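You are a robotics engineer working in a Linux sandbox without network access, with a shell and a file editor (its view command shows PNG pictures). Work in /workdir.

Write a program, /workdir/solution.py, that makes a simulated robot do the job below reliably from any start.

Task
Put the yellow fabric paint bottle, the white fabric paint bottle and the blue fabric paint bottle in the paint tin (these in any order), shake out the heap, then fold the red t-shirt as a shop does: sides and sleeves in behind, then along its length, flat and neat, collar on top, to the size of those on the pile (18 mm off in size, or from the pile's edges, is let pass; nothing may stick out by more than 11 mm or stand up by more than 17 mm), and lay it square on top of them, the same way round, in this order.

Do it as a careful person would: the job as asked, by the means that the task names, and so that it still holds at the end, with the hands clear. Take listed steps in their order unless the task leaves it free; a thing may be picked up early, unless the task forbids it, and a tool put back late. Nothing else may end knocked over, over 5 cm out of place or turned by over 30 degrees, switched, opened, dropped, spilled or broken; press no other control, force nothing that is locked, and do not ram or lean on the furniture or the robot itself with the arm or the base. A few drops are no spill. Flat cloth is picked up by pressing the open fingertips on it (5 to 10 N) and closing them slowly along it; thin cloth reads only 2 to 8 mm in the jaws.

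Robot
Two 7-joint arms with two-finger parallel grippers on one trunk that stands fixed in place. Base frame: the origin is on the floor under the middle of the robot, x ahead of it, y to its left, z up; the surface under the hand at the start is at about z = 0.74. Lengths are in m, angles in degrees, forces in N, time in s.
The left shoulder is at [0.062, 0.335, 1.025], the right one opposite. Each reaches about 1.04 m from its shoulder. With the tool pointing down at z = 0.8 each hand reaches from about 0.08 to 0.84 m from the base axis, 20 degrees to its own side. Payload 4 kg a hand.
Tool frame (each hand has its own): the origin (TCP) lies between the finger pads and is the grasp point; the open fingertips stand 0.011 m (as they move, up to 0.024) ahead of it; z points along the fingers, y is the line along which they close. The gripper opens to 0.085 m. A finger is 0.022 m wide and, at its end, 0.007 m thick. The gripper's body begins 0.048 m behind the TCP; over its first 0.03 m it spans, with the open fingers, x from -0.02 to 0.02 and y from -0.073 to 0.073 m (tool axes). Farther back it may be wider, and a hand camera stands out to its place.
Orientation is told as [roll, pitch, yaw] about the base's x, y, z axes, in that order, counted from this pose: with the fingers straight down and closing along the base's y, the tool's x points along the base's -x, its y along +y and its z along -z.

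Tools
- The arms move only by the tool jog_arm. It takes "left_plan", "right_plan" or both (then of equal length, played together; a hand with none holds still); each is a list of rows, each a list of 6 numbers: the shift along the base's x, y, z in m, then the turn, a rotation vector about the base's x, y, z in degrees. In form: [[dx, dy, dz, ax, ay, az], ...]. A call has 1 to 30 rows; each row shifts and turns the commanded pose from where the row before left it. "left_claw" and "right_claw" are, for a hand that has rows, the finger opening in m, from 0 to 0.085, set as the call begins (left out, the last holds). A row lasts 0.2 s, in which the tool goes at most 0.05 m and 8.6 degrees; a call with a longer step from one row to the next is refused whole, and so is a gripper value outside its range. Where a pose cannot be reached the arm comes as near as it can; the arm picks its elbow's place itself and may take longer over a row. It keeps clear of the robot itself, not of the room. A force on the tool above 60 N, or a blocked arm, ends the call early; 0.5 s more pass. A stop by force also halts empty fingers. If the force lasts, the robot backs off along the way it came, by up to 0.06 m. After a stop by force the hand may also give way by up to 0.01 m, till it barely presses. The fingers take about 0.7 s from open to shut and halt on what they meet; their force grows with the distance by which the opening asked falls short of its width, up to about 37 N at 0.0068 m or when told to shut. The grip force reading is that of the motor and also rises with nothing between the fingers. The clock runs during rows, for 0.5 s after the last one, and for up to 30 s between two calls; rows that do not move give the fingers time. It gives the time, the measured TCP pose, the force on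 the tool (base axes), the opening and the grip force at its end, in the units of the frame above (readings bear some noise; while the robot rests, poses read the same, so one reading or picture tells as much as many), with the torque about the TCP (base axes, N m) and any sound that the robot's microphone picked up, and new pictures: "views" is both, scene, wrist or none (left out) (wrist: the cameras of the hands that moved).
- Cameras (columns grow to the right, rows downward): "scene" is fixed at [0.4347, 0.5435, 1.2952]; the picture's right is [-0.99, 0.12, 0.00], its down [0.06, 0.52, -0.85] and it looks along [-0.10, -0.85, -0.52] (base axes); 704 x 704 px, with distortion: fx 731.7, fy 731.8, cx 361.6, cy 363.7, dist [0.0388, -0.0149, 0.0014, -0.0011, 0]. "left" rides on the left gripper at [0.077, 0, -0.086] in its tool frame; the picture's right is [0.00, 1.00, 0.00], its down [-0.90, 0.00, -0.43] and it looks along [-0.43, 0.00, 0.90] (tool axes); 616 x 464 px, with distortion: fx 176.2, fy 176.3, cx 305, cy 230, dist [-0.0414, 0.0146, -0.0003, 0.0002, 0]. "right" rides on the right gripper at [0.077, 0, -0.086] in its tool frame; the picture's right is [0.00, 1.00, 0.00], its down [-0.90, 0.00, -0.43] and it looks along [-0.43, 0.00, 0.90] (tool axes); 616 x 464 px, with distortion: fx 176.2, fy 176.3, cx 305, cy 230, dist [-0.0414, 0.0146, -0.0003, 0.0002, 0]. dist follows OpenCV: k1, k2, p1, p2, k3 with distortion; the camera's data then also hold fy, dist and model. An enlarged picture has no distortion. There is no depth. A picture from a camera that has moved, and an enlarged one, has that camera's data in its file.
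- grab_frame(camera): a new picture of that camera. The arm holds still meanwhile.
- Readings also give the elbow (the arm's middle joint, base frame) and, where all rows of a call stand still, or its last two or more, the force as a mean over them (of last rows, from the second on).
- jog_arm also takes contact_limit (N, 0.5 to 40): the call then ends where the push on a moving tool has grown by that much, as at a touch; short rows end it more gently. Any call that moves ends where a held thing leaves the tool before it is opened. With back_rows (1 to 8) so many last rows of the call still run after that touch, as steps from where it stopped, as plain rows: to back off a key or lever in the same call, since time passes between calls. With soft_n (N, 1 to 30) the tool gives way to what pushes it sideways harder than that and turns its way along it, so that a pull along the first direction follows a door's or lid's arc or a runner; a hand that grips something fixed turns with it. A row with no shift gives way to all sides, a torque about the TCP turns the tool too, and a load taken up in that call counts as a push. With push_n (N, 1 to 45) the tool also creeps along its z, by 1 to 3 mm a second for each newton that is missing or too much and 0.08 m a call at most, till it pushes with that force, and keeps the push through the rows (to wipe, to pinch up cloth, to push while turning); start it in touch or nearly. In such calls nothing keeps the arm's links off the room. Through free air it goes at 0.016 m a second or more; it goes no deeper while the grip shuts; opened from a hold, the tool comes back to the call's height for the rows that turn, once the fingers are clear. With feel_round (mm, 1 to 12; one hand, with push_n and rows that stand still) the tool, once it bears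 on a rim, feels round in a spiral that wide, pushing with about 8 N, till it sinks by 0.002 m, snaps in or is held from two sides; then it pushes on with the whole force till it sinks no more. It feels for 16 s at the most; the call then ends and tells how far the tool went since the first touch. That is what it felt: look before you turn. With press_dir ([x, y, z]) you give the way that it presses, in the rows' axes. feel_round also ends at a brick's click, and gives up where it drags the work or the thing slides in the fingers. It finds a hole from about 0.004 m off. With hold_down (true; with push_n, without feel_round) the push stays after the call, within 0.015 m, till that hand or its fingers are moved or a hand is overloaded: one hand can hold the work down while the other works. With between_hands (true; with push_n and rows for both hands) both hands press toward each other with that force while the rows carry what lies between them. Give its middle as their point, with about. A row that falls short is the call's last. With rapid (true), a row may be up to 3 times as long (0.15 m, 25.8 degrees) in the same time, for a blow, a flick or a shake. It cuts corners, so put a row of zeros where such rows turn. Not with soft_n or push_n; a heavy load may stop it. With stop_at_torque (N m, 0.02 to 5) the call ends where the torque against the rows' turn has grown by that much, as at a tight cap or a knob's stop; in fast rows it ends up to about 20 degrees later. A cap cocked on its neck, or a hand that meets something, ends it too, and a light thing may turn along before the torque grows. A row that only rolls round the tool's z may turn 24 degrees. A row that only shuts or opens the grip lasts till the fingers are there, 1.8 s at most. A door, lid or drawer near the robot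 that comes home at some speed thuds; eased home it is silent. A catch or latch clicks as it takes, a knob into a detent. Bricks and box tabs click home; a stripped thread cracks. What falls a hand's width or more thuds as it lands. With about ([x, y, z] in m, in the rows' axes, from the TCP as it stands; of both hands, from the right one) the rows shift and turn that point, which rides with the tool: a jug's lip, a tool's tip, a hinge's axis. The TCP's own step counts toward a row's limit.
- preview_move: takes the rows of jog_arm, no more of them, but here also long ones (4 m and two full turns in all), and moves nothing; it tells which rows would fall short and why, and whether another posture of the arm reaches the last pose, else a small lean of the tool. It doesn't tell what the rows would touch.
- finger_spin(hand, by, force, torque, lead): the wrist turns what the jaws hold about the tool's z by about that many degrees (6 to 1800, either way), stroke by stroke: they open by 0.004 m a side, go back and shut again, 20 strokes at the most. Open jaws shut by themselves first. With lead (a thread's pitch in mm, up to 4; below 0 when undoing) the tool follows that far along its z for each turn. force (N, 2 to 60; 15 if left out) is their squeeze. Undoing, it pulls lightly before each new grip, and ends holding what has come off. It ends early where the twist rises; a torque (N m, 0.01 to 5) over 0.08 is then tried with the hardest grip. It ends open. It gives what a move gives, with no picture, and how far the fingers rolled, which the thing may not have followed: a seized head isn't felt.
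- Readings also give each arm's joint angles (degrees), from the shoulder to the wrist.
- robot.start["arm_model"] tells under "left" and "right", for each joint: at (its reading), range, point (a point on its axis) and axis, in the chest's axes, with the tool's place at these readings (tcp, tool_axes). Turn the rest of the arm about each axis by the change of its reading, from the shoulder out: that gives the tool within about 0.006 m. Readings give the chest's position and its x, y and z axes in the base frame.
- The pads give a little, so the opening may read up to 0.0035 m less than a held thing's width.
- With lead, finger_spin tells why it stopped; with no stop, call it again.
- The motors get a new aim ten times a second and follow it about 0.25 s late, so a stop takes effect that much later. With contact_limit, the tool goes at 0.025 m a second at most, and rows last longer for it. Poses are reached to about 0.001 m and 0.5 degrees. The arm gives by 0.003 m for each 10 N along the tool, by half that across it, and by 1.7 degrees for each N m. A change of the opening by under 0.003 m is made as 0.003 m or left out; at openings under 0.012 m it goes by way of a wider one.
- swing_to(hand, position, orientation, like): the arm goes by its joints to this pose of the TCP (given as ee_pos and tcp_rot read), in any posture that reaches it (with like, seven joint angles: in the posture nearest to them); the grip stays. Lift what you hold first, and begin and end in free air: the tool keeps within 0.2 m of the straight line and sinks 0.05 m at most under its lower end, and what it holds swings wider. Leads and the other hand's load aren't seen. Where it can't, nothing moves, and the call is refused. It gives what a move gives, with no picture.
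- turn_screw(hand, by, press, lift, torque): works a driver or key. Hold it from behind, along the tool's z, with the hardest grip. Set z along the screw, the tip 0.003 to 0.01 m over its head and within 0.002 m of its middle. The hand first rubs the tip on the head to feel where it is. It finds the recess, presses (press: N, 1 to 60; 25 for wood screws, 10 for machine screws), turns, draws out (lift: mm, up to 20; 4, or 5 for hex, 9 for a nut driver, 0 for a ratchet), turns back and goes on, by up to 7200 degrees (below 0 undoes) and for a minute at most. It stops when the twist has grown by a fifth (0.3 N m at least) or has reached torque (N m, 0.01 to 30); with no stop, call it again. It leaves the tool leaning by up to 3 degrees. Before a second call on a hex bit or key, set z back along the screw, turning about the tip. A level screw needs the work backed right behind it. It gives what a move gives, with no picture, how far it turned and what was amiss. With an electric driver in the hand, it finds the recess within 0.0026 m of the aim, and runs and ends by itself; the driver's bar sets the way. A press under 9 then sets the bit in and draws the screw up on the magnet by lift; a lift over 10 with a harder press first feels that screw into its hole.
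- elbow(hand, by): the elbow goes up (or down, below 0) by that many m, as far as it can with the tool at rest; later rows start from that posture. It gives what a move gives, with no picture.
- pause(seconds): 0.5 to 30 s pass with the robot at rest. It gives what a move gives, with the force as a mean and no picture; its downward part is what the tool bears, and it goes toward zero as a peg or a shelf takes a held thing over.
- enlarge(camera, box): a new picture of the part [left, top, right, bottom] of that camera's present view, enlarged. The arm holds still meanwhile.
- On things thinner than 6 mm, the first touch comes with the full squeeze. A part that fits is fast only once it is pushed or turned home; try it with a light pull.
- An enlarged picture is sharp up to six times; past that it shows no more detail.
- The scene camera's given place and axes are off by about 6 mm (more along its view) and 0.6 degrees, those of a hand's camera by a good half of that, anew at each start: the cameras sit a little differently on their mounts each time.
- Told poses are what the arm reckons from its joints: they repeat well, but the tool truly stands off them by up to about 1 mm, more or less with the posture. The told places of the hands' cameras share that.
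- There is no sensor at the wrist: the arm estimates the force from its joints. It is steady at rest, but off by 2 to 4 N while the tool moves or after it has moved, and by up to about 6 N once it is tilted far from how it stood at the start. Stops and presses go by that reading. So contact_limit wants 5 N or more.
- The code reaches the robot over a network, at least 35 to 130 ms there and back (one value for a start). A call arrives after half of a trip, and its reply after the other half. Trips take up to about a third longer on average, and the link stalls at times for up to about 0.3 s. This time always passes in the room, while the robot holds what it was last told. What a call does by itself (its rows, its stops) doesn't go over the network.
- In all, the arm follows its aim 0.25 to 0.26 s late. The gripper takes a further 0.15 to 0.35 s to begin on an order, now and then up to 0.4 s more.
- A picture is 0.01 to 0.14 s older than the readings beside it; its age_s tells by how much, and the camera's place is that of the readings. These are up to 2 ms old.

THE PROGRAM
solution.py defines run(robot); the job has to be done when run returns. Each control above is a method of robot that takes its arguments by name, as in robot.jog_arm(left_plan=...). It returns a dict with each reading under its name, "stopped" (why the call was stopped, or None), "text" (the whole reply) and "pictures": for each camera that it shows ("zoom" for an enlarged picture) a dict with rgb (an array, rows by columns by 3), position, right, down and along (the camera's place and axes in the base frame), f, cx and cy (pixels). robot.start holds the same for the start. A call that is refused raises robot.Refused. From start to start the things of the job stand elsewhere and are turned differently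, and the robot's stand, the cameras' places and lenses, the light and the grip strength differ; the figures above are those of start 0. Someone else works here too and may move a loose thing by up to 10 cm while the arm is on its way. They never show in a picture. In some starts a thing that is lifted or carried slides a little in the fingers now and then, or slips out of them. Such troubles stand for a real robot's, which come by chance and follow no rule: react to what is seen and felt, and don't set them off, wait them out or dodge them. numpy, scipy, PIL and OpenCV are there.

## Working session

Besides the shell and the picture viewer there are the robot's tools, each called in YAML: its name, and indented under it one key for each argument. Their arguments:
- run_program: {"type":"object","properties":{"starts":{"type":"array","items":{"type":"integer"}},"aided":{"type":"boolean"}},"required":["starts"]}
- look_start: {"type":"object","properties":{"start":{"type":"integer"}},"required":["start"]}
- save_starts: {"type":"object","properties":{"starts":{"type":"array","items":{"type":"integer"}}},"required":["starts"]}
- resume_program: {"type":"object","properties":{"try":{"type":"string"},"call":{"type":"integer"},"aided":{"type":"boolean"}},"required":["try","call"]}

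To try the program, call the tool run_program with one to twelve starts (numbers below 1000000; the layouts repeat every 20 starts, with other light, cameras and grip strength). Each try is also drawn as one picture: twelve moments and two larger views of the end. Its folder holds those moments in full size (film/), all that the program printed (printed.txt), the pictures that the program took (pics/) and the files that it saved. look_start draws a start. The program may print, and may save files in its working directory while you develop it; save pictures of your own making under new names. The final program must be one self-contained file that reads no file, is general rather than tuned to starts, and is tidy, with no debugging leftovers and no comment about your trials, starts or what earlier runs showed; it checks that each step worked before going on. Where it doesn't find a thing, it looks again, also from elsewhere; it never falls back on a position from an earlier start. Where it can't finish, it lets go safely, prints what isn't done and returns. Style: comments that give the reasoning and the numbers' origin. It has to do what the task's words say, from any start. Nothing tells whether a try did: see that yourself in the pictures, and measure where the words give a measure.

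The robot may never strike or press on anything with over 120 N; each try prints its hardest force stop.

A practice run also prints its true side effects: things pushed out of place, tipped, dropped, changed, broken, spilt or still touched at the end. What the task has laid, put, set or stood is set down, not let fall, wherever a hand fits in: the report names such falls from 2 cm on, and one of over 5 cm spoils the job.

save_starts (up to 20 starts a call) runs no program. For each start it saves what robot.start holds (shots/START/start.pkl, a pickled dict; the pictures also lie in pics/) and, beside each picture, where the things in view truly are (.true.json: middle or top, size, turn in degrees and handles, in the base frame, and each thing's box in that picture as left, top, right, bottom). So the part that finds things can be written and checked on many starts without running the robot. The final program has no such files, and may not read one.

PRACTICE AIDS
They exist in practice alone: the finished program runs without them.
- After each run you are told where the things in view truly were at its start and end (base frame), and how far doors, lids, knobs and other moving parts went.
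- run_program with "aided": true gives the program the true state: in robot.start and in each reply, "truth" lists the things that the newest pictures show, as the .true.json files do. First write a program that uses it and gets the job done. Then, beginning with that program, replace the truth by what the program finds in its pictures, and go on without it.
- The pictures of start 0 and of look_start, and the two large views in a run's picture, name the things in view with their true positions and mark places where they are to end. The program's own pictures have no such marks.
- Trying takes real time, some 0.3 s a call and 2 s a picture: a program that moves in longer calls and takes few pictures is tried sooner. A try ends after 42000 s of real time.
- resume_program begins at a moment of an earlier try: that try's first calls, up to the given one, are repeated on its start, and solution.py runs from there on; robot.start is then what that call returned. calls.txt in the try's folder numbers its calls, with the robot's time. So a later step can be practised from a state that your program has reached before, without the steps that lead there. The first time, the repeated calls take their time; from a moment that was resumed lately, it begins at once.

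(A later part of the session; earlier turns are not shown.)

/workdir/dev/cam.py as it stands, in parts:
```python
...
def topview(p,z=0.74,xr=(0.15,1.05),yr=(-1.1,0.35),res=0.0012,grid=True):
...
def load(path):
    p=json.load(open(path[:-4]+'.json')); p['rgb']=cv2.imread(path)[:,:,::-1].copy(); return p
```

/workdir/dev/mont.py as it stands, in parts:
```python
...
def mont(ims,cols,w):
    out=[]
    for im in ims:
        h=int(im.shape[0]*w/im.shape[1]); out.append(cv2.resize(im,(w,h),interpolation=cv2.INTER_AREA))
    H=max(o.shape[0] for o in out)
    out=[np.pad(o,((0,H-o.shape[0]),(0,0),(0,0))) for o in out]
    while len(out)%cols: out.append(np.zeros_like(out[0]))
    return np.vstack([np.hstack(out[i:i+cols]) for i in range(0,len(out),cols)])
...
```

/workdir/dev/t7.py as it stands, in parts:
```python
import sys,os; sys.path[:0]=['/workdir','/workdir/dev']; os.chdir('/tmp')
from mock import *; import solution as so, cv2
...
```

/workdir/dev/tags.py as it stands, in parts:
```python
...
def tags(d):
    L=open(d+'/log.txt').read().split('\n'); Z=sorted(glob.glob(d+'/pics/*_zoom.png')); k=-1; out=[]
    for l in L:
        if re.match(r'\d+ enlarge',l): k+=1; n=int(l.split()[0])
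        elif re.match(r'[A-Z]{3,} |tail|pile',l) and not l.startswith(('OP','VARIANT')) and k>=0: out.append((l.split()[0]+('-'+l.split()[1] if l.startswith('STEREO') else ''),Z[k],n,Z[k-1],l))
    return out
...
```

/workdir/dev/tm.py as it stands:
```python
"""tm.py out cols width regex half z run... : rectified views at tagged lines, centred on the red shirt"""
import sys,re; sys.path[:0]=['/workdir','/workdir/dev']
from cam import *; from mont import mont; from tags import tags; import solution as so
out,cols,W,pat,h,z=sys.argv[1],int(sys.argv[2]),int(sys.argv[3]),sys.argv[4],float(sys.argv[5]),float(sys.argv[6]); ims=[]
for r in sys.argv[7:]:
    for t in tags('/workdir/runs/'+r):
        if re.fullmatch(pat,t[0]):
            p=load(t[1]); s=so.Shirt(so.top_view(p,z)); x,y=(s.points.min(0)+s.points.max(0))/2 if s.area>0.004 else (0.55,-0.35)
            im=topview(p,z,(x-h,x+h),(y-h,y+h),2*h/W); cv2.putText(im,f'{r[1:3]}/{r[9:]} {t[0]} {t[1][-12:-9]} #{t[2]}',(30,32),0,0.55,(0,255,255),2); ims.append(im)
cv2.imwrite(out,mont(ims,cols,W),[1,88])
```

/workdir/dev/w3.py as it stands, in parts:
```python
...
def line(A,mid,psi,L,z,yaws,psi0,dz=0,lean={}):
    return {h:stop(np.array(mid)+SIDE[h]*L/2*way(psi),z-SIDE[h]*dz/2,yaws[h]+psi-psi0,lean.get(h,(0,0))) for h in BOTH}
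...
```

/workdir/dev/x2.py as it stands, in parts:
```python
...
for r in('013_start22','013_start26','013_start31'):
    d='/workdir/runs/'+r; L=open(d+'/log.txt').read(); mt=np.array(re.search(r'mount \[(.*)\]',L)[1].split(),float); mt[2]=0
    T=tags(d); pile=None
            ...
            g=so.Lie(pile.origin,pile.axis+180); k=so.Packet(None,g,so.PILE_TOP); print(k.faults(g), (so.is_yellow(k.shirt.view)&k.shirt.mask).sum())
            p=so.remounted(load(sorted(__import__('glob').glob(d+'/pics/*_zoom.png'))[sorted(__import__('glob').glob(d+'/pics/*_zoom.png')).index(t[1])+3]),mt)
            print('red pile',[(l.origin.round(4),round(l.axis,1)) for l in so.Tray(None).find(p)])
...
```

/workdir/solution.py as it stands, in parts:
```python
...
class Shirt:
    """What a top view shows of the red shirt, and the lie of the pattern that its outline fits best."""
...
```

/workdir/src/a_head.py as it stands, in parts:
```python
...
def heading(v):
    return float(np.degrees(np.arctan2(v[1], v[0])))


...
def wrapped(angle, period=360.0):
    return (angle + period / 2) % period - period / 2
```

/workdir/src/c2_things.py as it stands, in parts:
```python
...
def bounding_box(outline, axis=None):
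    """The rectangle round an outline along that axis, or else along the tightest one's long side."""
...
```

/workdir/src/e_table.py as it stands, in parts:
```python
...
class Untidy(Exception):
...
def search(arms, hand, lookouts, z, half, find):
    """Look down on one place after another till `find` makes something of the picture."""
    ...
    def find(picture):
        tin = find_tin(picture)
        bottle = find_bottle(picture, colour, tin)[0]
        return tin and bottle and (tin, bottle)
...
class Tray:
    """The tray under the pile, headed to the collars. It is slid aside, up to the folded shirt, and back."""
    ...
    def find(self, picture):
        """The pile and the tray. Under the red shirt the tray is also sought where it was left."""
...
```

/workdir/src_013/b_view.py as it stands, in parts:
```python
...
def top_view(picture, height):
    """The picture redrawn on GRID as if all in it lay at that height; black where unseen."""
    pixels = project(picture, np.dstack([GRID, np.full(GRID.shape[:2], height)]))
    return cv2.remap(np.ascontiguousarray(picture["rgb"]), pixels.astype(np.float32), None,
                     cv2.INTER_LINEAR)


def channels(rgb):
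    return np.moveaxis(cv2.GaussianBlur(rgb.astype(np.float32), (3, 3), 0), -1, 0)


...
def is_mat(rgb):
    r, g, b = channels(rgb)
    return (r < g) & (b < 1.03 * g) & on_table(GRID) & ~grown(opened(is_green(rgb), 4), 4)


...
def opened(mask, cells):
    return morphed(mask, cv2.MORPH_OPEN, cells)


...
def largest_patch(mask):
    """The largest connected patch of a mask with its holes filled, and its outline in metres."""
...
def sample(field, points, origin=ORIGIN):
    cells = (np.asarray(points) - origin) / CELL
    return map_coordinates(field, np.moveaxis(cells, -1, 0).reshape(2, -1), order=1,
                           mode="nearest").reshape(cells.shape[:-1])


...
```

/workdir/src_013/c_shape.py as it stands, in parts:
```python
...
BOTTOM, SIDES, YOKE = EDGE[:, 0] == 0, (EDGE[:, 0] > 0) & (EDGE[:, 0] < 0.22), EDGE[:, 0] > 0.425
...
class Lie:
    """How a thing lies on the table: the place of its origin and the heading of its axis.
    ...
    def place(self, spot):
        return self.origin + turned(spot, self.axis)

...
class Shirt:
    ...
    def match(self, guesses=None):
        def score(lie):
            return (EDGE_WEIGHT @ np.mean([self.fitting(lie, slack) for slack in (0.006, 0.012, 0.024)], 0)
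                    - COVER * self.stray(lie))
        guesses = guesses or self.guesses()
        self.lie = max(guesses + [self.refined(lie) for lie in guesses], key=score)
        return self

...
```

```bash
cd /workdir; cat > dev/x3.py <<'EOF'
import sys,re,glob,ast; sys.path[:0]=['/workdir','/workdir/dev']
from cam import *; from tags import tags; import solution as so
from scipy.optimize import minimize
np.set_printoptions(suppress=True,linewidth=200)
for d in sorted(glob.glob('/workdir/runs/01[34]*')):
    L=open(d+'/log.txt').read(); mt=np.array(re.search(r'mount \[(.*)\]',L)[1].split(),float)
    Z=sorted(glob.glob(d+'/pics/*_zoom.png')); T=tags(d); k=Z.index([t for t in T if t[0]=='STATE'][0][1])
    mats=[]
    for f in Z[k-3:k]:
        b,s=so.bounding_box(so.largest_patch(so.opened(so.is_mat(so.top_view(load(f),0.74)),3))[1]); mats.append((*b.origin.round(4),round(so.wrapped(b.axis,90),2),*s.round(4)))
    # tray scale
    sc=[]
    for t in [t for t in T if t[0]=='pile'][:2]:
        p=load(t[1]); g=so.Tray(None).find(p)[1]; light=np.log(so.channels(so.top_view(p,so.TRAY_RIM))[2]+5)
        def c(x):
            i,r,o=(so.sample(light,so.Lie(x[:2],x[2]).place((so.TRAY_SIZE*(1+x[3])+m)*so.BOX_EDGE)) for m in(-0.014,-0.005,0.004)); return -np.clip(r-(i+o)/2,0,.6).mean()
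        x0=np.array([*g.origin,g.axis,0]); r=minimize(c,x0,method='Nelder-Mead',options=dict(initial_simplex=[x0]+[x0+e for e in np.diag([.002,.002,.5,.01])],xatol=1e-5,fatol=1e-6)); sc.append(r.x[3])
    print(d[-11:],'mount',mt,'tray scale',np.round(sc,4)); print('    mats',np.array(mats).round(4).tolist())
    last=None
    for l in L.split('\n'):
        if l.startswith('      shirt'): last=l
        if l.startswith('STATE') and float(l.split()[1])>0.158 and 'HEM YOKE' in l:
            m=re.match(r'\s+shirt (\[\[.*\]\]) (\[.*\]) (\S+) (\S+)',last); c=np.array(ast.literal_eval(m[1]))[:,:2]; n=np.array(ast.literal_eval(m[2]))[:2]
            print('      flat',l[6:48],'true hem',(c[0]+c[1])/2,'w %.3f len %.3f'%(np.linalg.norm(c[0]-c[1]),np.linalg.norm(n-(c[0]+c[1])/2)),'neck',n,'ax %.1f'%so.heading(n-(c[0]+c[1])/2))
EOF
python3 dev/x3.py
```

```text
013_start21 mount [-0.0008 -0.0024  0.0001 -0.0052  0.0037 -0.0002] tray scale [-0.0103 -0.0097]
    mats [[0.472, -0.35, 0.0, 0.414, 0.414], [0.468, -0.349, 0.0, 0.414, 0.412], [0.47, -0.348, 0.0, 0.414, 0.414]]
013_start22 mount [ 0.0069  0.      0.0004 -0.0021  0.     -0.0025] tray scale [-0.0147 -0.0158]
    mats [[0.478, -0.35, 0.0, 0.414, 0.414], [0.466, -0.347, 0.0, 0.414, 0.412], [0.472, -0.344, 0.0, 0.414, 0.414]]
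      flat 0.161 [ 0.281 -0.392] 13.7 HEM YOKE  FLAT  true hem [ 0.279 -0.386] w 0.329 len 0.460 neck [ 0.728 -0.288] ax 12.3
013_start26 mount [ 0.002   0.0017  0.0007  0.0008  0.0032 -0.0007] tray scale [0.0065 0.005 ]
    mats [[0.4744, -0.3511, 0.31, 0.4235, 0.4233], [0.4672, -0.3482, 0.47, 0.4231, 0.4229], [0.4721, -0.3458, 0.47, 0.424, 0.4237]]
      flat 0.164 [ 0.309 -0.524] 23.7 HEM YOKE   0.45 true hem [ 0.3435 -0.5115] w 0.336 len 0.421 neck [ 0.728 -0.339] ax 24.2
      flat 0.161 [ 0.298 -0.52 ] 18.5 HEM YOKE   0.45 true hem [ 0.3415 -0.505 ] w 0.325 len 0.411 neck [ 0.732 -0.378] ax 18.0
      flat 0.161 [ 0.294 -0.523] 18.6 HEM YOKE   0.41 true hem [ 0.3285 -0.5085] w 0.325 len 0.420 neck [ 0.727 -0.377] ax 18.3
      flat 0.172 [ 0.325 -0.513] 15.8 HEM YOKE  FLAT  true hem [ 0.3205 -0.516 ] w 0.337 len 0.460 neck [ 0.763 -0.389] ax 16.0
013_start28 mount [-0.0013 -0.001   0.0105  0.0021 -0.0001 -0.0003] tray scale [0.0068 0.0058]
    mats [[0.47, -0.352, 0.0, 0.422, 0.422], [0.472, -0.35, 0.0, 0.422, 0.422], [0.472, -0.352, 0.0, 0.422, 0.422]]
013_start31 mount [ 0.0001 -0.0013  0.0105  0.0016 -0.0007 -0.0012] tray scale [ 0.0027 -0.019 ]
    mats [[0.469, -0.352, 0.0, 0.428, 0.426], [0.47, -0.35, 0.0, 0.426, 0.426], [0.4702, -0.3513, 0.32, 0.4278, 0.4275]]
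      flat 0.167 [ 0.316 -0.509] 14.2 HEM YOKE  FLAT  true hem [ 0.318  -0.5095] w 0.336 len 0.459 neck [ 0.763 -0.398] ax 14.1
013_start47 mount [ 0.0035 -0.      0.0105  0.0013 -0.0112 -0.0004] tray scale [0.0003 0.0032]
    mats [[0.466, -0.352, 0.0, 0.422, 0.422], [0.473, -0.348, 0.0, 0.422, 0.42], [0.472, -0.353, 0.0, 0.422, 0.42]]
      flat 0.164 [ 0.313 -0.516] 16.0 HEM YOKE  FLAT  true hem [ 0.3215 -0.5165] w 0.338 len 0.460 neck [ 0.764 -0.391] ax 15.8
014_start41 mount [ 0.001  -0.002  -0.0067 -0.0047  0.003  -0.0001] tray scale [-0.0093 -0.0093]
    mats [[0.4716, -0.3479, 0.47, 0.4175, 0.417], [0.4661, -0.3503, 0.48, 0.4172, 0.4166], [0.4683, -0.3468, 0.56, 0.4169, 0.4168]]
014_start42 mount [ 0.007  -0.002  -0.0056  0.0006 -0.0004 -0.0002] tray scale [-0.0044 -0.0035]
    mats [[0.478, -0.347, 0.0, 0.42, 0.418], [0.466, -0.356, 0.0, 0.418, 0.418], [0.468, -0.345, 0.0, 0.418, 0.416]]
014_start49 mount [-0.0015  0.0044 -0.0078  0.001   0.0015 -0.0004] tray scale [-0.0105 -0.0097]
    mats [[0.468, -0.35, 0.0, 0.414, 0.414], [0.47, -0.348, 0.0, 0.414, 0.414], [0.47, -0.35, 0.0, 0.414, 0.414]]
      flat 0.173 [ 0.289 -0.39 ] 16.0 HEM YOKE   0.71 true hem [ 0.2805 -0.392 ] w 0.341 len 0.467 neck [ 0.731 -0.269] ax 15.3
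      flat 0.172 [ 0.299 -0.367] -4.0 HEM YOKE  FLAT  true hem [ 0.298  -0.3695] w 0.344 len 0.460 neck [ 0.757 -0.403] ax -4.2
      flat 0.174 [ 0.289 -0.39 ] 16.0 HEM YOKE  FLAT  true hem [ 0.2855 -0.392 ] w 0.342 len 0.462 neck [ 0.732 -0.275] ax 14.7
014_start50 mount [-0.0009 -0.0001  0.0074  0.0008  0.0017  0.0183] tray scale [-0.0002 -0.0161]
    mats [[0.476, -0.352, 0.0, 0.426, 0.426], [0.468, -0.349, 0.0, 0.428, 0.426], [0.472, -0.348, 0.0, 0.426, 0.426]]
      flat 0.168 [ 0.491 -0.568] 88.7 HEM YOKE UP  0. true hem [ 0.4685 -0.561 ] w 0.258 len 0.447 neck [ 0.485 -0.114] ax 87.9
014_start53 mount [-0.0005 -0.0011  0.0005  0.0002 -0.001   0.0005] tray scale [0.0066 0.0053]
    mats [[0.468, -0.348, 0.0, 0.422, 0.422], [0.47, -0.35, 0.0, 0.422, 0.422], [0.468, -0.35, 0.0, 0.422, 0.422]]
      flat 0.166 [ 0.278 -0.386] 15.6 HEM YOKE  FLAT  true hem [ 0.2865 -0.394 ] w 0.337 len 0.456 neck [ 0.723 -0.261] ax 16.9
014_start56 mount [ 0.0003 -0.0018 -0.     -0.0115  0.0074 -0.0183] tray scale [0.0056 0.008 ]
    mats [[0.47, -0.355, 0.0, 0.422, 0.42], [0.469, -0.344, 0.0, 0.42, 0.418], [0.475, -0.348, 0.0, 0.422, 0.42]]
      flat 0.173 [ 0.291 -0.383] 15.2 HEM YOKE   0.21 true hem [ 0.2805 -0.383 ] w 0.337 len 0.468 neck [ 0.734 -0.268] ax 14.2
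      flat 0.173 [ 0.298 -0.384] 0.0 HEM YOKE  FLAT 1 true hem [ 0.292  -0.3805] w 0.345 len 0.467 neck [ 0.759 -0.394] ax -1.7
      flat 0.174 [ 0.293 -0.381] 13.1 HEM YOKE   0.52 true hem [ 0.2885 -0.3845] w 0.347 len 0.462 neck [ 0.739 -0.28 ] ax 13.1
      flat 0.171 [ 0.299 -0.379] -4.4 HEM YOKE  FLAT  true hem [ 0.299 -0.373] w 0.349 len 0.463 neck [ 0.76 -0.42] ax -5.8
      flat 0.175 [ 0.289 -0.388] 15.3 HEM YOKE   0.09 true hem [ 0.2785 -0.3885] w 0.350 len 0.467 neck [ 0.731 -0.272] ax 14.4
      flat 0.171 [ 0.295 -0.361] -5.8 HEM YOKE  FLAT  true hem [ 0.295  -0.3625] w 0.344 len 0.461 neck [ 0.753 -0.417] ax -6.8
      flat 0.175 [ 0.291 -0.385] 15.0 HEM YOKE   0.05 true hem [ 0.282  -0.3865] w 0.347 len 0.465 neck [ 0.733 -0.275] ax 13.9
```

```bash
cd /workdir; python3 dev/tm.py v/a.jpg 4 480 'FOLD|STEREO-(packet|laid|home)' 0.26 0.755 014_start49 014_start53; grep -h "^STEREO" runs/014_start{49,53}/log.txt | cut -c1-420; python3 dev/hm.py v/b.jpg 'STEREO-(packet|laid)' 014_start49 014_start53;  grep -h "true folded\|true shirt" runs/014_start53/log.txt | tail -8;  grep -h "true folded\|true shirt" runs/014_start49/log.txt | tail -14
```

```text
STEREO packet {'centre': [0.404, -0.353, 0.752], 'corners': [[0.274, -0.282, 0.751], [0.325, -0.486, 0.742], [0.539, -0.433, 0.753], [0.475, -0.218, 0.754]], 'top_z': 0.78, 'own_corners': [[0.322, -0.429, 0.754], [0.308, -0.338, 0.749], [0.378, -0.299, 0.759], [0.427, -0.404, 0.745]], 'lies_open': 0.29, 'neck': [0.297, -0.384, 0.748]}
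STEREO laid {'centre': [0.692, -0.266, 0.798], 'corners': [[0.561, -0.189, 0.812], [0.614, -0.409, 0.788], [0.829, -0.339, 0.795], [0.756, -0.136, 0.78]], 'top_z': 0.818, 'own_corners': [[0.61, -0.357, 0.797], [0.589, -0.257, 0.796], [0.66, -0.213, 0.806], [0.713, -0.32, 0.792]], 'lies_open': 0.3, 'neck': [0.585, -0.304, 0.795]}
STEREO home {'centre': [0.393, -0.369, 0.772], 'corners': [[0.276, -0.466, 0.751], [0.425, -0.481, 0.746], [0.473, -0.356, 0.803], [0.372, -0.264, 0.751]], 'top_z': 0.838, 'own_corners': [[0.282, -0.465, 0.765], [0.363, -0.394, 0.799], [0.405, -0.336, 0.792], [0.36, -0.379, 0.745]], 'lies_open': 0.16, 'neck': [0.361, -0.429, 0.812]}
STEREO packet {'centre': [0.39, -0.342, 0.754], 'corners': [[0.253, -0.271, 0.751], [0.311, -0.47, 0.744], [0.522, -0.426, 0.755], [0.459, -0.21, 0.753]], 'top_z': 0.784, 'own_corners': [[0.297, -0.393, 0.749], [0.27, -0.319, 0.753], [0.338, -0.249, 0.748], [0.447, -0.394, 0.753]], 'lies_open': 0.29, 'neck': [0.277, -0.377, 0.749]}
STEREO laid {'centre': [0.696, -0.256, 0.799], 'corners': [[0.548, -0.19, 0.796], [0.608, -0.387, 0.792], [0.827, -0.341, 0.791], [0.763, -0.125, 0.797]], 'top_z': 0.821, 'own_corners': [[0.599, -0.309, 0.796], [0.567, -0.237, 0.797], [0.641, -0.159, 0.794], [0.749, -0.307, 0.802]], 'lies_open': 0.3, 'neck': [0.588, -0.286, 0.795]}
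STEREO home {'centre': [0.417, -0.72, 0.799], 'corners': [[0.3, -0.813, 0.797], [0.525, -0.84, 0.795], [0.55, -0.636, 0.792], [0.331, -0.59, 0.791]], 'top_z': 0.821, 'own_corners': [[0.527, -0.71, 0.796], [0.527, -0.789, 0.797], [0.428, -0.83, 0.793], [0.388, -0.652, 0.802]], 'lies_open': 0.3, 'neck': [0.529, -0.736, 0.795]}
014_start49 STEREO-packet [13. 19. 23. 26. 30. 36.] 0.04
014_start49 STEREO-laid [10. 18. 21. 24. 26. 29.] 0.031
014_start53 STEREO-packet [ 9. 18. 25. 31. 35. 42.] 0.044
014_start53 STEREO-laid [ 5. 11. 18. 24. 26. 28.] 0.034
      true shirt tray [0.786, -0.39] 149.0
      true folded green t-shirt [0.686, -0.266] 106.0
      true shirt tray [0.682, -0.268] 105.0
      true folded green t-shirt [0.687, -0.266] 105.0
      true shirt tray [0.68, -0.268] 105.0
      true folded green t-shirt [0.686, -0.266] 105.0
      true shirt tray [0.434, -0.715] -99.0
      true folded green t-shirt [0.429, -0.714] -98.0
      true folded green t-shirt [0.778, -0.391] 151.0
      true shirt tray [0.777, -0.394] 150.0
      true folded green t-shirt [0.697, -0.268] 106.0
      true shirt tray [0.694, -0.27] 105.0
      true folded green t-shirt [0.697, -0.269] 106.0
      true shirt tray [0.693, -0.271] 105.0
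      true folded green t-shirt [0.443, -0.769] -137.0
      true shirt tray [0.446, -0.772] -138.0
      true folded green t-shirt [0.387, -0.862] -90.0
      true shirt tray [0.39, -0.861] -90.0
      true folded green t-shirt [0.385, -0.862] -90.0
      true shirt tray [0.389, -0.861] -90.0
      true folded green t-shirt [0.425, -0.649] -100.0
      true shirt tray [0.429, -0.65] -101.0
```

View /workdir/v/a.jpg

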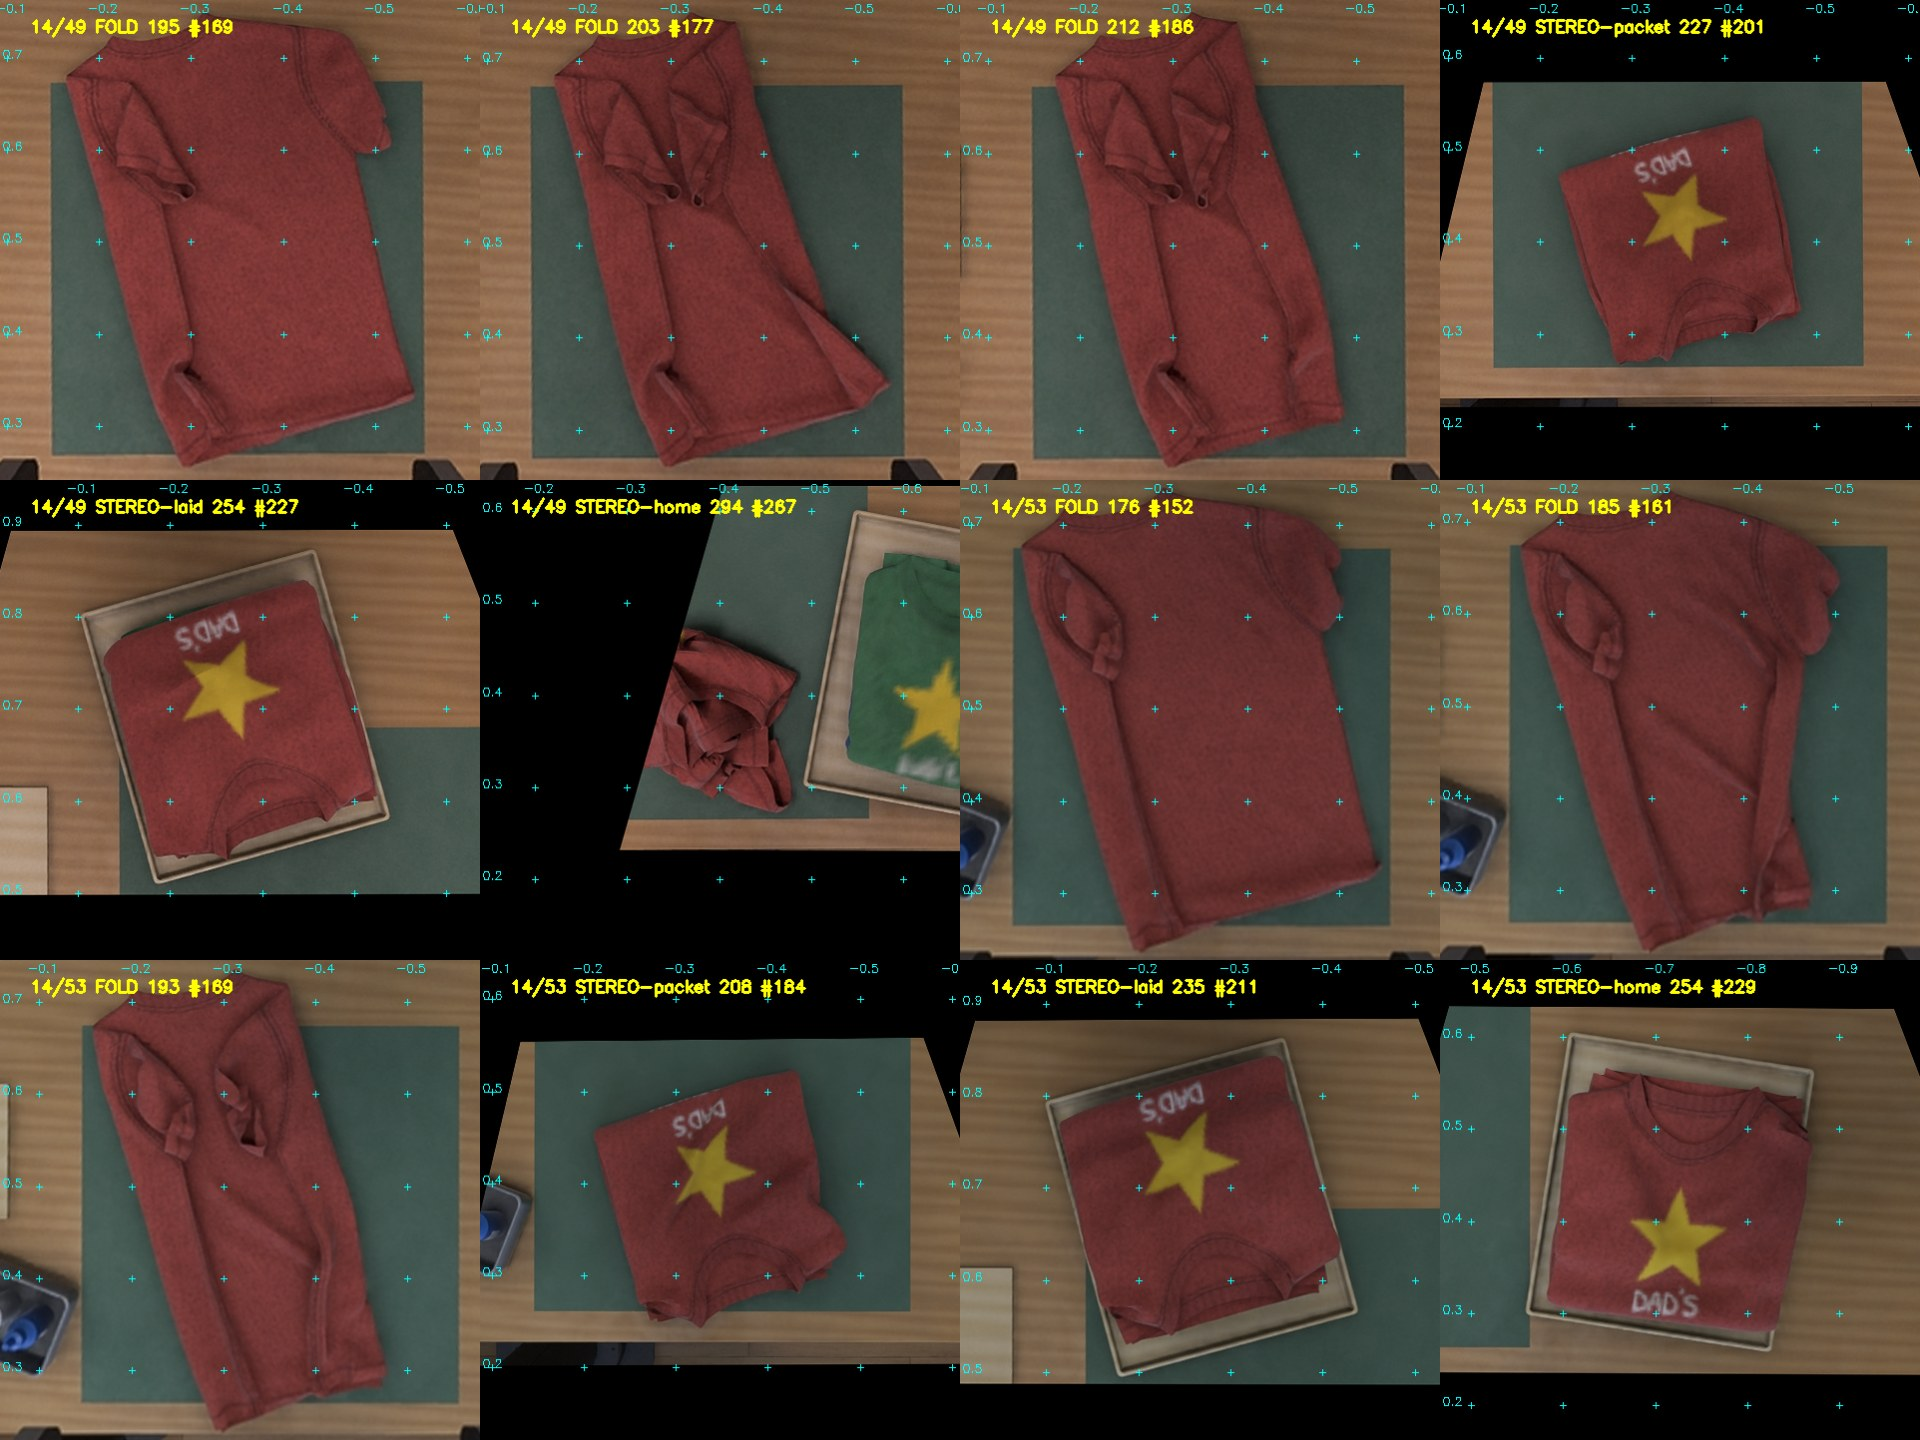

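```bash
cd /workdir; cat > dev/tails.py <<'EOF'
import sys,re,glob,ast; sys.path[:0]=['/workdir','/workdir/dev']
from cam import *; from mont import mont; import solution as so
ims=[];W=300
for r in sys.argv[2:]:
    d='/workdir/runs/'+r; Z=sorted(glob.glob(d+'/pics/*_zoom.png')); k=-1; last=None
    for l in open(d+'/log.txt'):
        if re.match(r'\d+ enlarge',l): k+=1
        m=re.match(r'\s+shirt (\[\[.*\]\]) (\[.*\]) (\S+) (\S+)',l)
        if m: last=np.array(ast.literal_eval(m[1])+[ast.literal_eval(m[2])])
        if l.startswith('tail'):
            x,y,sp=map(float,re.findall(r'-?\d\.\d*',l)[:3]); h=0.16; cx,cy=x,y-0.09
            im=topview(load(Z[k]),0.745,(cx-h,cx+h),(cy-h,cy+h),2*h/W,False); im=np.clip(im*(120/np.median(im[im>0]))**.8,0,255).astype(np.uint8)
            px=lambda p:(int((cy+h-p[1])/(2*h)*W),int((cx+h-p[0])/(2*h)*W))
            cv2.line(im,px((x-.025,y)),px((x+.025,y)),(0,255,0),1); held=''
            for n,p in zip(('HR','HL','CL','CR','N'),last):
                if p[2]<0.785: cv2.circle(im,px(p),3,(255,255,0),-1); cv2.putText(im,n,px(p),0,0.45,(255,255,0),1)
                dd=np.linalg.norm(p-[0.55,-0.62,0.845])
                if dd<0.09: held+=f'{n}{dd*100:.0f} '
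            cv2.putText(im,f'{r[1:3]}/{r[9:]} {sp:.3f} held {held}',(3,14),0,0.45,(0,255,255),1); ims.append(im)
cv2.imwrite(sys.argv[1],mont(ims,6,W),[1,88])
EOF
python3 dev/tails.py v/a.jpg 014_start41 014_start42 014_start50 014_start49 014_start53 014_start56 013_start22 013_start21 013_start26 013_start28
```

```text
(no output)
```

View /workdir/v/a.jpg

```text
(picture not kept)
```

```bash
cd /workdir; for r in runs/00[78]* runs/009* runs/010* runs/011*; do echo "== $r"; grep -h "^STATE\|^OP\|^tail\|^VARIANT" $r/log.txt 2>/dev/null| cut -c1-75; done | head -150
```

```text
== runs/007_start0
tail [ 0.628 -0.156] [ 0.62449457 -0.17802717]
== runs/007_start1
tail [ 0.66  -0.172] [ 0.65536043 -0.19377778]
== runs/007_start2
tail [ 0.692 -0.172] [ 0.67849744 -0.18948205]
== runs/007_start3
tail [ 0.71  -0.166] [ 0.70379112 -0.18771279]
== runs/007_start4
tail [ 0.706 -0.156] [ 0.70179946 -0.1783252 ]
== runs/007_start5
tail [ 0.64 -0.16] [ 0.63555914 -0.18194086]
== runs/008_start0
STATE area 0.028 fit 0.12 [ 0.165 -0.179] -4.9 hem 0.0/0.0 cuff 0.0/0.5 sh 
OP heap [ 0.47572293 -0.35528115] [ 0.46  -0.236] 0.12031293826598087
tail [ 0.65  -0.166] [ 0.64763874 -0.18842408] 0.45306173497355073
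STATE area 0.041 fit 0.18 [ 0.945 -0.323] 153.9 hem 0.0/0.0 cuff 1.0/0.0 sh
OP heap [ 0.58026525 -0.26321018] [ 0.542 -0.102] 0.16568932465984912
tail [ 0.66 -0.17] [ 0.65622703 -0.19208649] 0.4517269375869254
STATE area 0.122 fit 0.53 [ 0.374 -0.372] 0.6 hem 1.0/0.7 cuff 0.0/0.1 sh 0
OP hem
STATE area 0.171 fit 0.58 [ 0.328 -0.369] 0.4 hem 0.5/0.6 cuff 0.0/0.0 sh 1
OP cuffs
STATE area 0.173 fit 0.72 [ 0.3   -0.366] -0.4 hem 0.5/1.0 cuff 0.3/0.0 sh 
OP cuffs
STATE area 0.154 fit 0.56 [ 0.31 -0.34] -7.8 hem 1.0/1.0 cuff 0.6/0.0 sh 0.
== runs/008_start1
STATE area 0.028 fit 0.12 [ 0.167 -0.177] -4.6 hem 0.0/0.0 cuff 0.0/0.5 sh 
OP heap [ 0.47822766 -0.35214214] [ 0.462 -0.234] 0.11925142588907277
tail [ 0.638 -0.166] [ 0.63622751 -0.18853968] 0.449911939279022
STATE area 0.043 fit 0.20 [ 0.8   -0.906] 118.9 hem 0.0/0.0 cuff 0.3/0.0 sh
OP heap [ 0.5367441  -0.64869445] [ 0.622 -0.508] 0.16450987237080775
tail [ 0.59 -0.32] [ 0.58459674 -0.34042424] 0.29836632489784365
STATE area 0.052 fit 0.16 [ 0.922 -0.823] 120.4 hem 0.0/0.0 cuff 0.2/0.0 sh
OP heap [ 0.67906117 -0.56671693] [ 0.616 -0.73 ] 0.17503733980471445
tail [ 0.686 -0.152] [ 0.68270282 -0.17252928] 0.47685260131347224
STATE area 0.140 fit 0.56 [ 0.329 -0.366] 0.3 hem 0.9/0.6 cuff 0.9/0.1 sh 0
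OP hem
STATE area 0.167 fit 0.69 [ 0.32  -0.365] -0.5 hem 0.5/1.0 cuff 0.0/0.0 sh 
OP cuffs
STATE area 0.170 fit 0.73 [ 0.298 -0.35 ] -3.7 hem 1.0/0.9 cuff 0.0/0.0 sh 
== runs/008_start2
STATE area 0.031 fit 0.16 [ 0.673 -0.628] 100.8 hem 0.0/0.0 cuff 0.8/0.0 sh
OP heap [ 0.46723349 -0.33815092] [ 0.344 -0.34 ] 0.12324736429362512
tail [ 0.726 -0.342] [ 0.70905913 -0.35601542] 0.3254581938286409
tail [ 0.66  -0.254] [ 0.65543958 -0.27164623] 0.3774033056476842
tail [ 0.566 -0.164] [ 0.55716402 -0.18460317] 0.44651456692066693
STATE area 0.101 fit 0.31 [ 0.257 -0.323] -20.7 hem 0.1/0.0 cuff 0.9/0.0 sh
OP heap [ 0.55194832 -0.3777385 ] [ 0.486 -0.654] 0.28402393882756066
tail [ 0.702 -0.202] [ 0.6887551  -0.21907143] 0.43414642131301573
STATE area 0.127 fit 0.50 [ 0.749 -0.315] -162.7 hem 1.0/0.7 cuff 0.0/0.1 s
OP hem
STATE area 0.159 fit 0.64 [ 0.325 -0.354] 3.6 hem 0.9/1.0 cuff 0.0/0.0 sh 0
== runs/008_start5
STATE area 0.028 fit 0.12 [ 0.17  -0.177] -4.5 hem 0.0/0.0 cuff 0.0/0.5 sh 
OP heap [ 0.4820997  -0.35262031] [ 0.464 -0.236] 0.11801650953958451
tail [ 0.66  -0.154] [ 0.6554957  -0.17668195] 0.46750340948899954
STATE area 0.042 fit 0.18 [ 0.678 -0.385] -149.1 hem 0.0/0.0 cuff 0.0/0.9 s
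OP heap [ 0.30134454 -0.52102503] [ 0.274 -0.728] 0.20877346785799247
tail [ 0.612 -0.31 ] [ 0.60352778 -0.33129444] 0.31029206811569576
STATE area 0.046 fit 0.19 [ 0.209 -0.486] -54.7 hem 0.0/0.0 cuff 0.7/0.0 sh
OP heap [ 0.48830957 -0.71727513] [ 0.392 -0.884] 0.19254276014407926
tail [ 0.68  -0.274] [ 0.67332993 -0.2905    ] 0.3650744430722692
STATE area 0.068 fit 0.19 [ 0.932 -0.347] -143.9 hem 0.0/0.0 cuff 0.0/1.0 s
OP heap [ 0.61960603 -0.4434142 ] [ 0.698 -0.636] 0.2079300497762937
tail [ 0.604 -0.248] [ 0.60678395 -0.26950617] 0.369775481817639
STATE area 0.059 fit 0.22 [ 1.037 -0.433] 172.7 hem 0.0/0.0 cuff 0.5/0.0 sh
OP heap [ 0.6617223  -0.40586885] [ 0.692 -0.118] 0.2894567521686478
tail [ 0.66  -0.186] [ 0.65428906 -0.20842969] 0.43477684952082807
STATE area 0.047 fit 0.18 [ 1.057 -0.39 ] -173.3 hem 0.0/0.0 cuff 0.0/0.6 s
OP heap [ 0.66506647 -0.40334997] [ 0.712 -0.122] 0.285237724057605
tail [ 0.576 -0.19 ] [ 0.57781061 -0.21202273] 0.4203471854039103
STATE area 0.048 fit 0.21 [ 1.062 -0.416] 173.7 hem 0.0/0.0 cuff 0.5/0.0 sh
OP heap [ 0.666548  -0.3946258] [ 0.692 -0.108] 0.28775363368125323
tail [ 0.628 -0.184] [ 0.62183898 -0.20723729] 0.43064630242192486
== runs/008_start6
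STATE area 0.028 fit 0.12 [ 0.163 -0.186] -4.6 hem 0.0/0.0 cuff 0.0/0.5 sh 
OP heap [ 0.47434513 -0.3603355 ] [ 0.458 -0.242] 0.11945900878899228
tail [ 0.648 -0.162] [ 0.64398072 -0.18363373] 0.4573705482239841
STATE area 0.041 fit 0.17 [ 0.129 -0.596] -31.9 hem 0.0/0.0 cuff 0.8/0.0 sh
OP heap [ 0.49533346 -0.69206842] [ 0.55  -0.544] 0.15783753220655666
tail [ 0.614 -0.468] [ 0.60174372 -0.48604523] 0.17427078465200016
STATE area 0.120 fit 0.43 [ 0.378 -0.409] 2.3 hem 0.8/0.7 cuff 0.0/0.0 sh 0
OP hem
STATE area 0.164 fit 0.74 [ 0.317 -0.364] 2.7 hem 0.9/0.9 cuff 0.0/0.0 sh 0
== runs/008_start7
STATE area 0.028 fit 0.14 [ 0.179 -0.546] 56.7 hem 0.0/0.0 cuff 0.0/0.6 sh 
OP heap [ 0.48089983 -0.34157625] [ 0.382 -0.266] 0.12447066517741485
tail [ 0.508 -0.398] [ 0.516      -0.41765661] 0.22665652060314298
tail [ 0.686 -0.24 ] [ 0.67742931 -0.26034447] 0.3945973435917373
tail [ 0.658 -0.146] [ 0.66227733 -0.167648  ] 0.47556111066284323
STATE area 0.121 fit 0.57 [ 0.385 -0.611] 55.8 hem 0.0/0.4 cuff 0.3/1.0 sh 
OP right cuff
tail [ 0.806 -0.228] [ 0.7916792  -0.24373935] 0.45609874935028566
STATE area 0.140 fit 0.52 [ 0.766 -0.286] -157.3 hem 1.0/0.9 cuff 0.1/0.3 s
OP hem
STATE area 0.176 fit 0.65 [ 0.333 -0.356] 2.3 hem 0.6/0.5 cuff 0.0/1.0 sh 0
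OP cuffs
STATE area 0.137 fit 0.51 [ 0.333 -0.304] -6.4 hem 1.0/1.0 cuff 0.0/0.1 sh 
== runs/009_start6
== runs/010_start7
== runs/011_start0
STATE area 0.029 fit 0.13 [ 0.177 -0.165] -7.3 hem 0.0/0.0 cuff 0.0/0.5 sh 
OP heap [ 0.47854581 -0.35461369] [ 0.46  -0.236] 0.12005479519846372
tail [ 0.672 -0.216] [ 0.6646359  -0.23718462] 0.4102768602433814
tail [ 0.624 -0.2  ] [ 0.61818248 -0.21748175] 0.4209262962137969
STATE area 0.079 fit 0.26 [ 0.294 -0.223] -63.1 hem 0.8/0.0 cuff 0.8/0.0 sh
OP heap [ 0.52096079 -0.38266348] [ 0.346 -0.178] 0.2692552985857313
tail [ 0.714 -0.348] [ 0.69849046 -0.36411989] 0.3124423812399216
tail [ 0.81  -0.254] [ 0.79316754 -0.2678534 ] 0.43828694439547156
STATE area 0.106 fit 0.37 [ 0.379 -0.629] 64.1 hem 0.0/0.0 cuff 0.1/0.9 sh 
OP heap [ 0.55047726 -0.38226596] [ 0.34  -0.198] 0.2797402773363938
tail [ 0.69  -0.236] [ 0.67901657 -0.25568508] 0.3980329716608598
tail [ 0.648 -0.138] [ 0.64288265 -0.15932143] 0.48090309536841597
STATE area 0.130 fit 0.54 [ 0.305 -0.302] -28.3 hem 0.2/0.0 cuff 1.0/0.1 sh
== runs/011_start1
STATE area 0.028 fit 0.13 [ 0.18  -0.159] -7.8 hem 0.0/0.0 cuff 0.0/0.5 sh 
OP heap [ 0.48009288 -0.35224087] [ 0.462 -0.234] 0.11961712654180459
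tail [ 0.684 -0.204] [ 0.67774854 -0.22602339] 0.42509136355082283
tail [ 0.646 -0.176] [ 0.64210506 -0.19497276] 0.4458976558576302
STATE area 0.092 fit 0.32 [ 0.385 -0.642] 79.2 hem 0.0/0.0 cuff 0.0/1.0 sh 
OP cuffs
STATE area 0.139 fit 0.30 [ 0.257 -0.256] -24.3 hem 0.0/0.0 cuff 1.0/0.0 sh
OP heap [ 0.50352143 -0.35271783] [ 0.696 -0.566] 0.28729303083466784
tail [ 0.632 -0.152] [ 0.62697052 -0.17196372] 0.4639875524307731
STATE area 0.061 fit 0.18 [ 0.097 -0.482] 24.0 hem 0.0/0.0 cuff 0.0/0.2 sh 
OP heap [ 0.46348738 -0.38332363] [ 0.508 -0.67 ] 0.2901115534321732
tail [ 0.708 -0.152] [ 0.70063325 -0.17296042] 0.4810444268331435
STATE area 0.093 fit 0.38 [ 0.252 -0.301] -24.9 hem 0.1/0.0 cuff 1.0/0.0 sh
OP heap [ 0.55048812 -0.37353879] [ 0.518 -0.678] 0.30618966088462407
tail [ 0.674 -0.114] [ 0.66342199 -0.13340153] 0.5084364807551779
STATE area 0.105 fit 0.48 [ 0.252 -0.304] -25.3 hem 0.0/0.0 cuff 1.0/0.0 sh
== runs/011_start14
STATE area 0.028 fit 0.14 [ 0.322 -0.046] -86.2 hem 0.0/0.0 cuff 0.2/0.0 sh
OP heap [ 0.48756971 -0.35420879] [ 0.466 -0.238] 0.1181936318120949
tail [ 0.676 -0.208] [ 0.67014365 -0.22962431] 0.4207542011793522
tail [ 0.518 -0.182] [ 0.53002073 -0.19935233] 0.43118544826326893
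STATE area 0.097 fit 0.34 [ 0.387 -0.635] 74.6 hem 0.0/0.3 cuff 0.0/0.9 sh 
OP cuffs
STATE area 0.134 fit 0.32 [ 0.751 -0.413] 155.3 hem 0.8/0.0 cuff 1.0/0.0 sh
OP heap [ 0.51243587 -0.34728917] [ 0.694 -0.57 ] 0.28734238013814467
tail [ 0.594 -0.118] [ 0.58813913 -0.13785217] 0.4931055789734907
STATE area 0.082 fit 0.23 [ 0.406 -0.679] 91.8 hem 0.0/0.1 cuff 0.0/1.0 sh 
OP heap [ 0.49061813 -0.3789934 ] [ 0.53  -0.686] 0.3095221871601421
tail [ 0.678 -0.116] [ 0.66836712 -0.13656986] 0.5060974043574524
STATE area 0.072 fit 0.21 [ 0.239 -0.181] -55.3 hem 0.0/0.0 cuff 0.9/0.0 sh
OP heap [ 0.50409995 -0.3842334 ] [ 0.538 -0.694] 0.3116160434249319
tail [ 0.636 -0.104] [ 0.63138265 -0.12590816] 0.5098885434556791
STATE area 0.070 fit 0.30 [ 0.38  -0.672] 86.9 hem 0.0/0.6 cuff 0.0/0.9 sh 
== runs/011_start15
```

```bash
cd /workdir; python3 dev/tm.py v/a.jpg 6 320 'STATE' 0.32 0.745 011_start0 011_start1 011_start14 011_start15 011_start6 011_start8 013_start21 013_start26 013_start28; python3 dev/tails.py v/b.jpg 011_start0 011_start1 011_start14 011_start15 011_start6 011_start8 013_start31 013_start47
```

```text
(no output)
```

View /workdir/v/a.jpg

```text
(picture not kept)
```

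```bash
cd /workdir; grep -n "def trail" -A32 runs/007_start0/solution.py | head -90; cat > dev/x4.py <<'EOF'
import sys,re,glob,ast; sys.path[:0]=['/workdir','/workdir/dev']
from cam import *; from mont import mont; import solution as so
ims=[];W=320
for r in sys.argv[2:]:
    d='/workdir/runs/'+r; Z=sorted(glob.glob(d+'/pics/*_zoom.png')); n=0
    for f in Z:
        p=load(f); s=so.Shirt(so.top_view(p,0.745))
        if s.area<0.02 or n>=6: continue
        n+=1; x,y=(s.points.min(0)+s.points.max(0))/2; h=0.32
        im=topview(p,0.745,(x-h,x+h),(y-h,y+h),2*h/W); cv2.putText(im,f'{r[1:3]}/{r[9:]} {f[-12:-9]} {s.area:.3f}',(30,32),0,0.55,(0,255,255),2); ims.append(im)
    ims+=[np.zeros((W,W,3),np.uint8)]*(6-n)
cv2.imwrite(sys.argv[1],mont(ims,6,W),[1,88])
EOF
python3 dev/x4.py v/a.jpg 007_start{0,1,5,2,3,4}
```

```text
(no output)
```

View /workdir/v/a.jpg

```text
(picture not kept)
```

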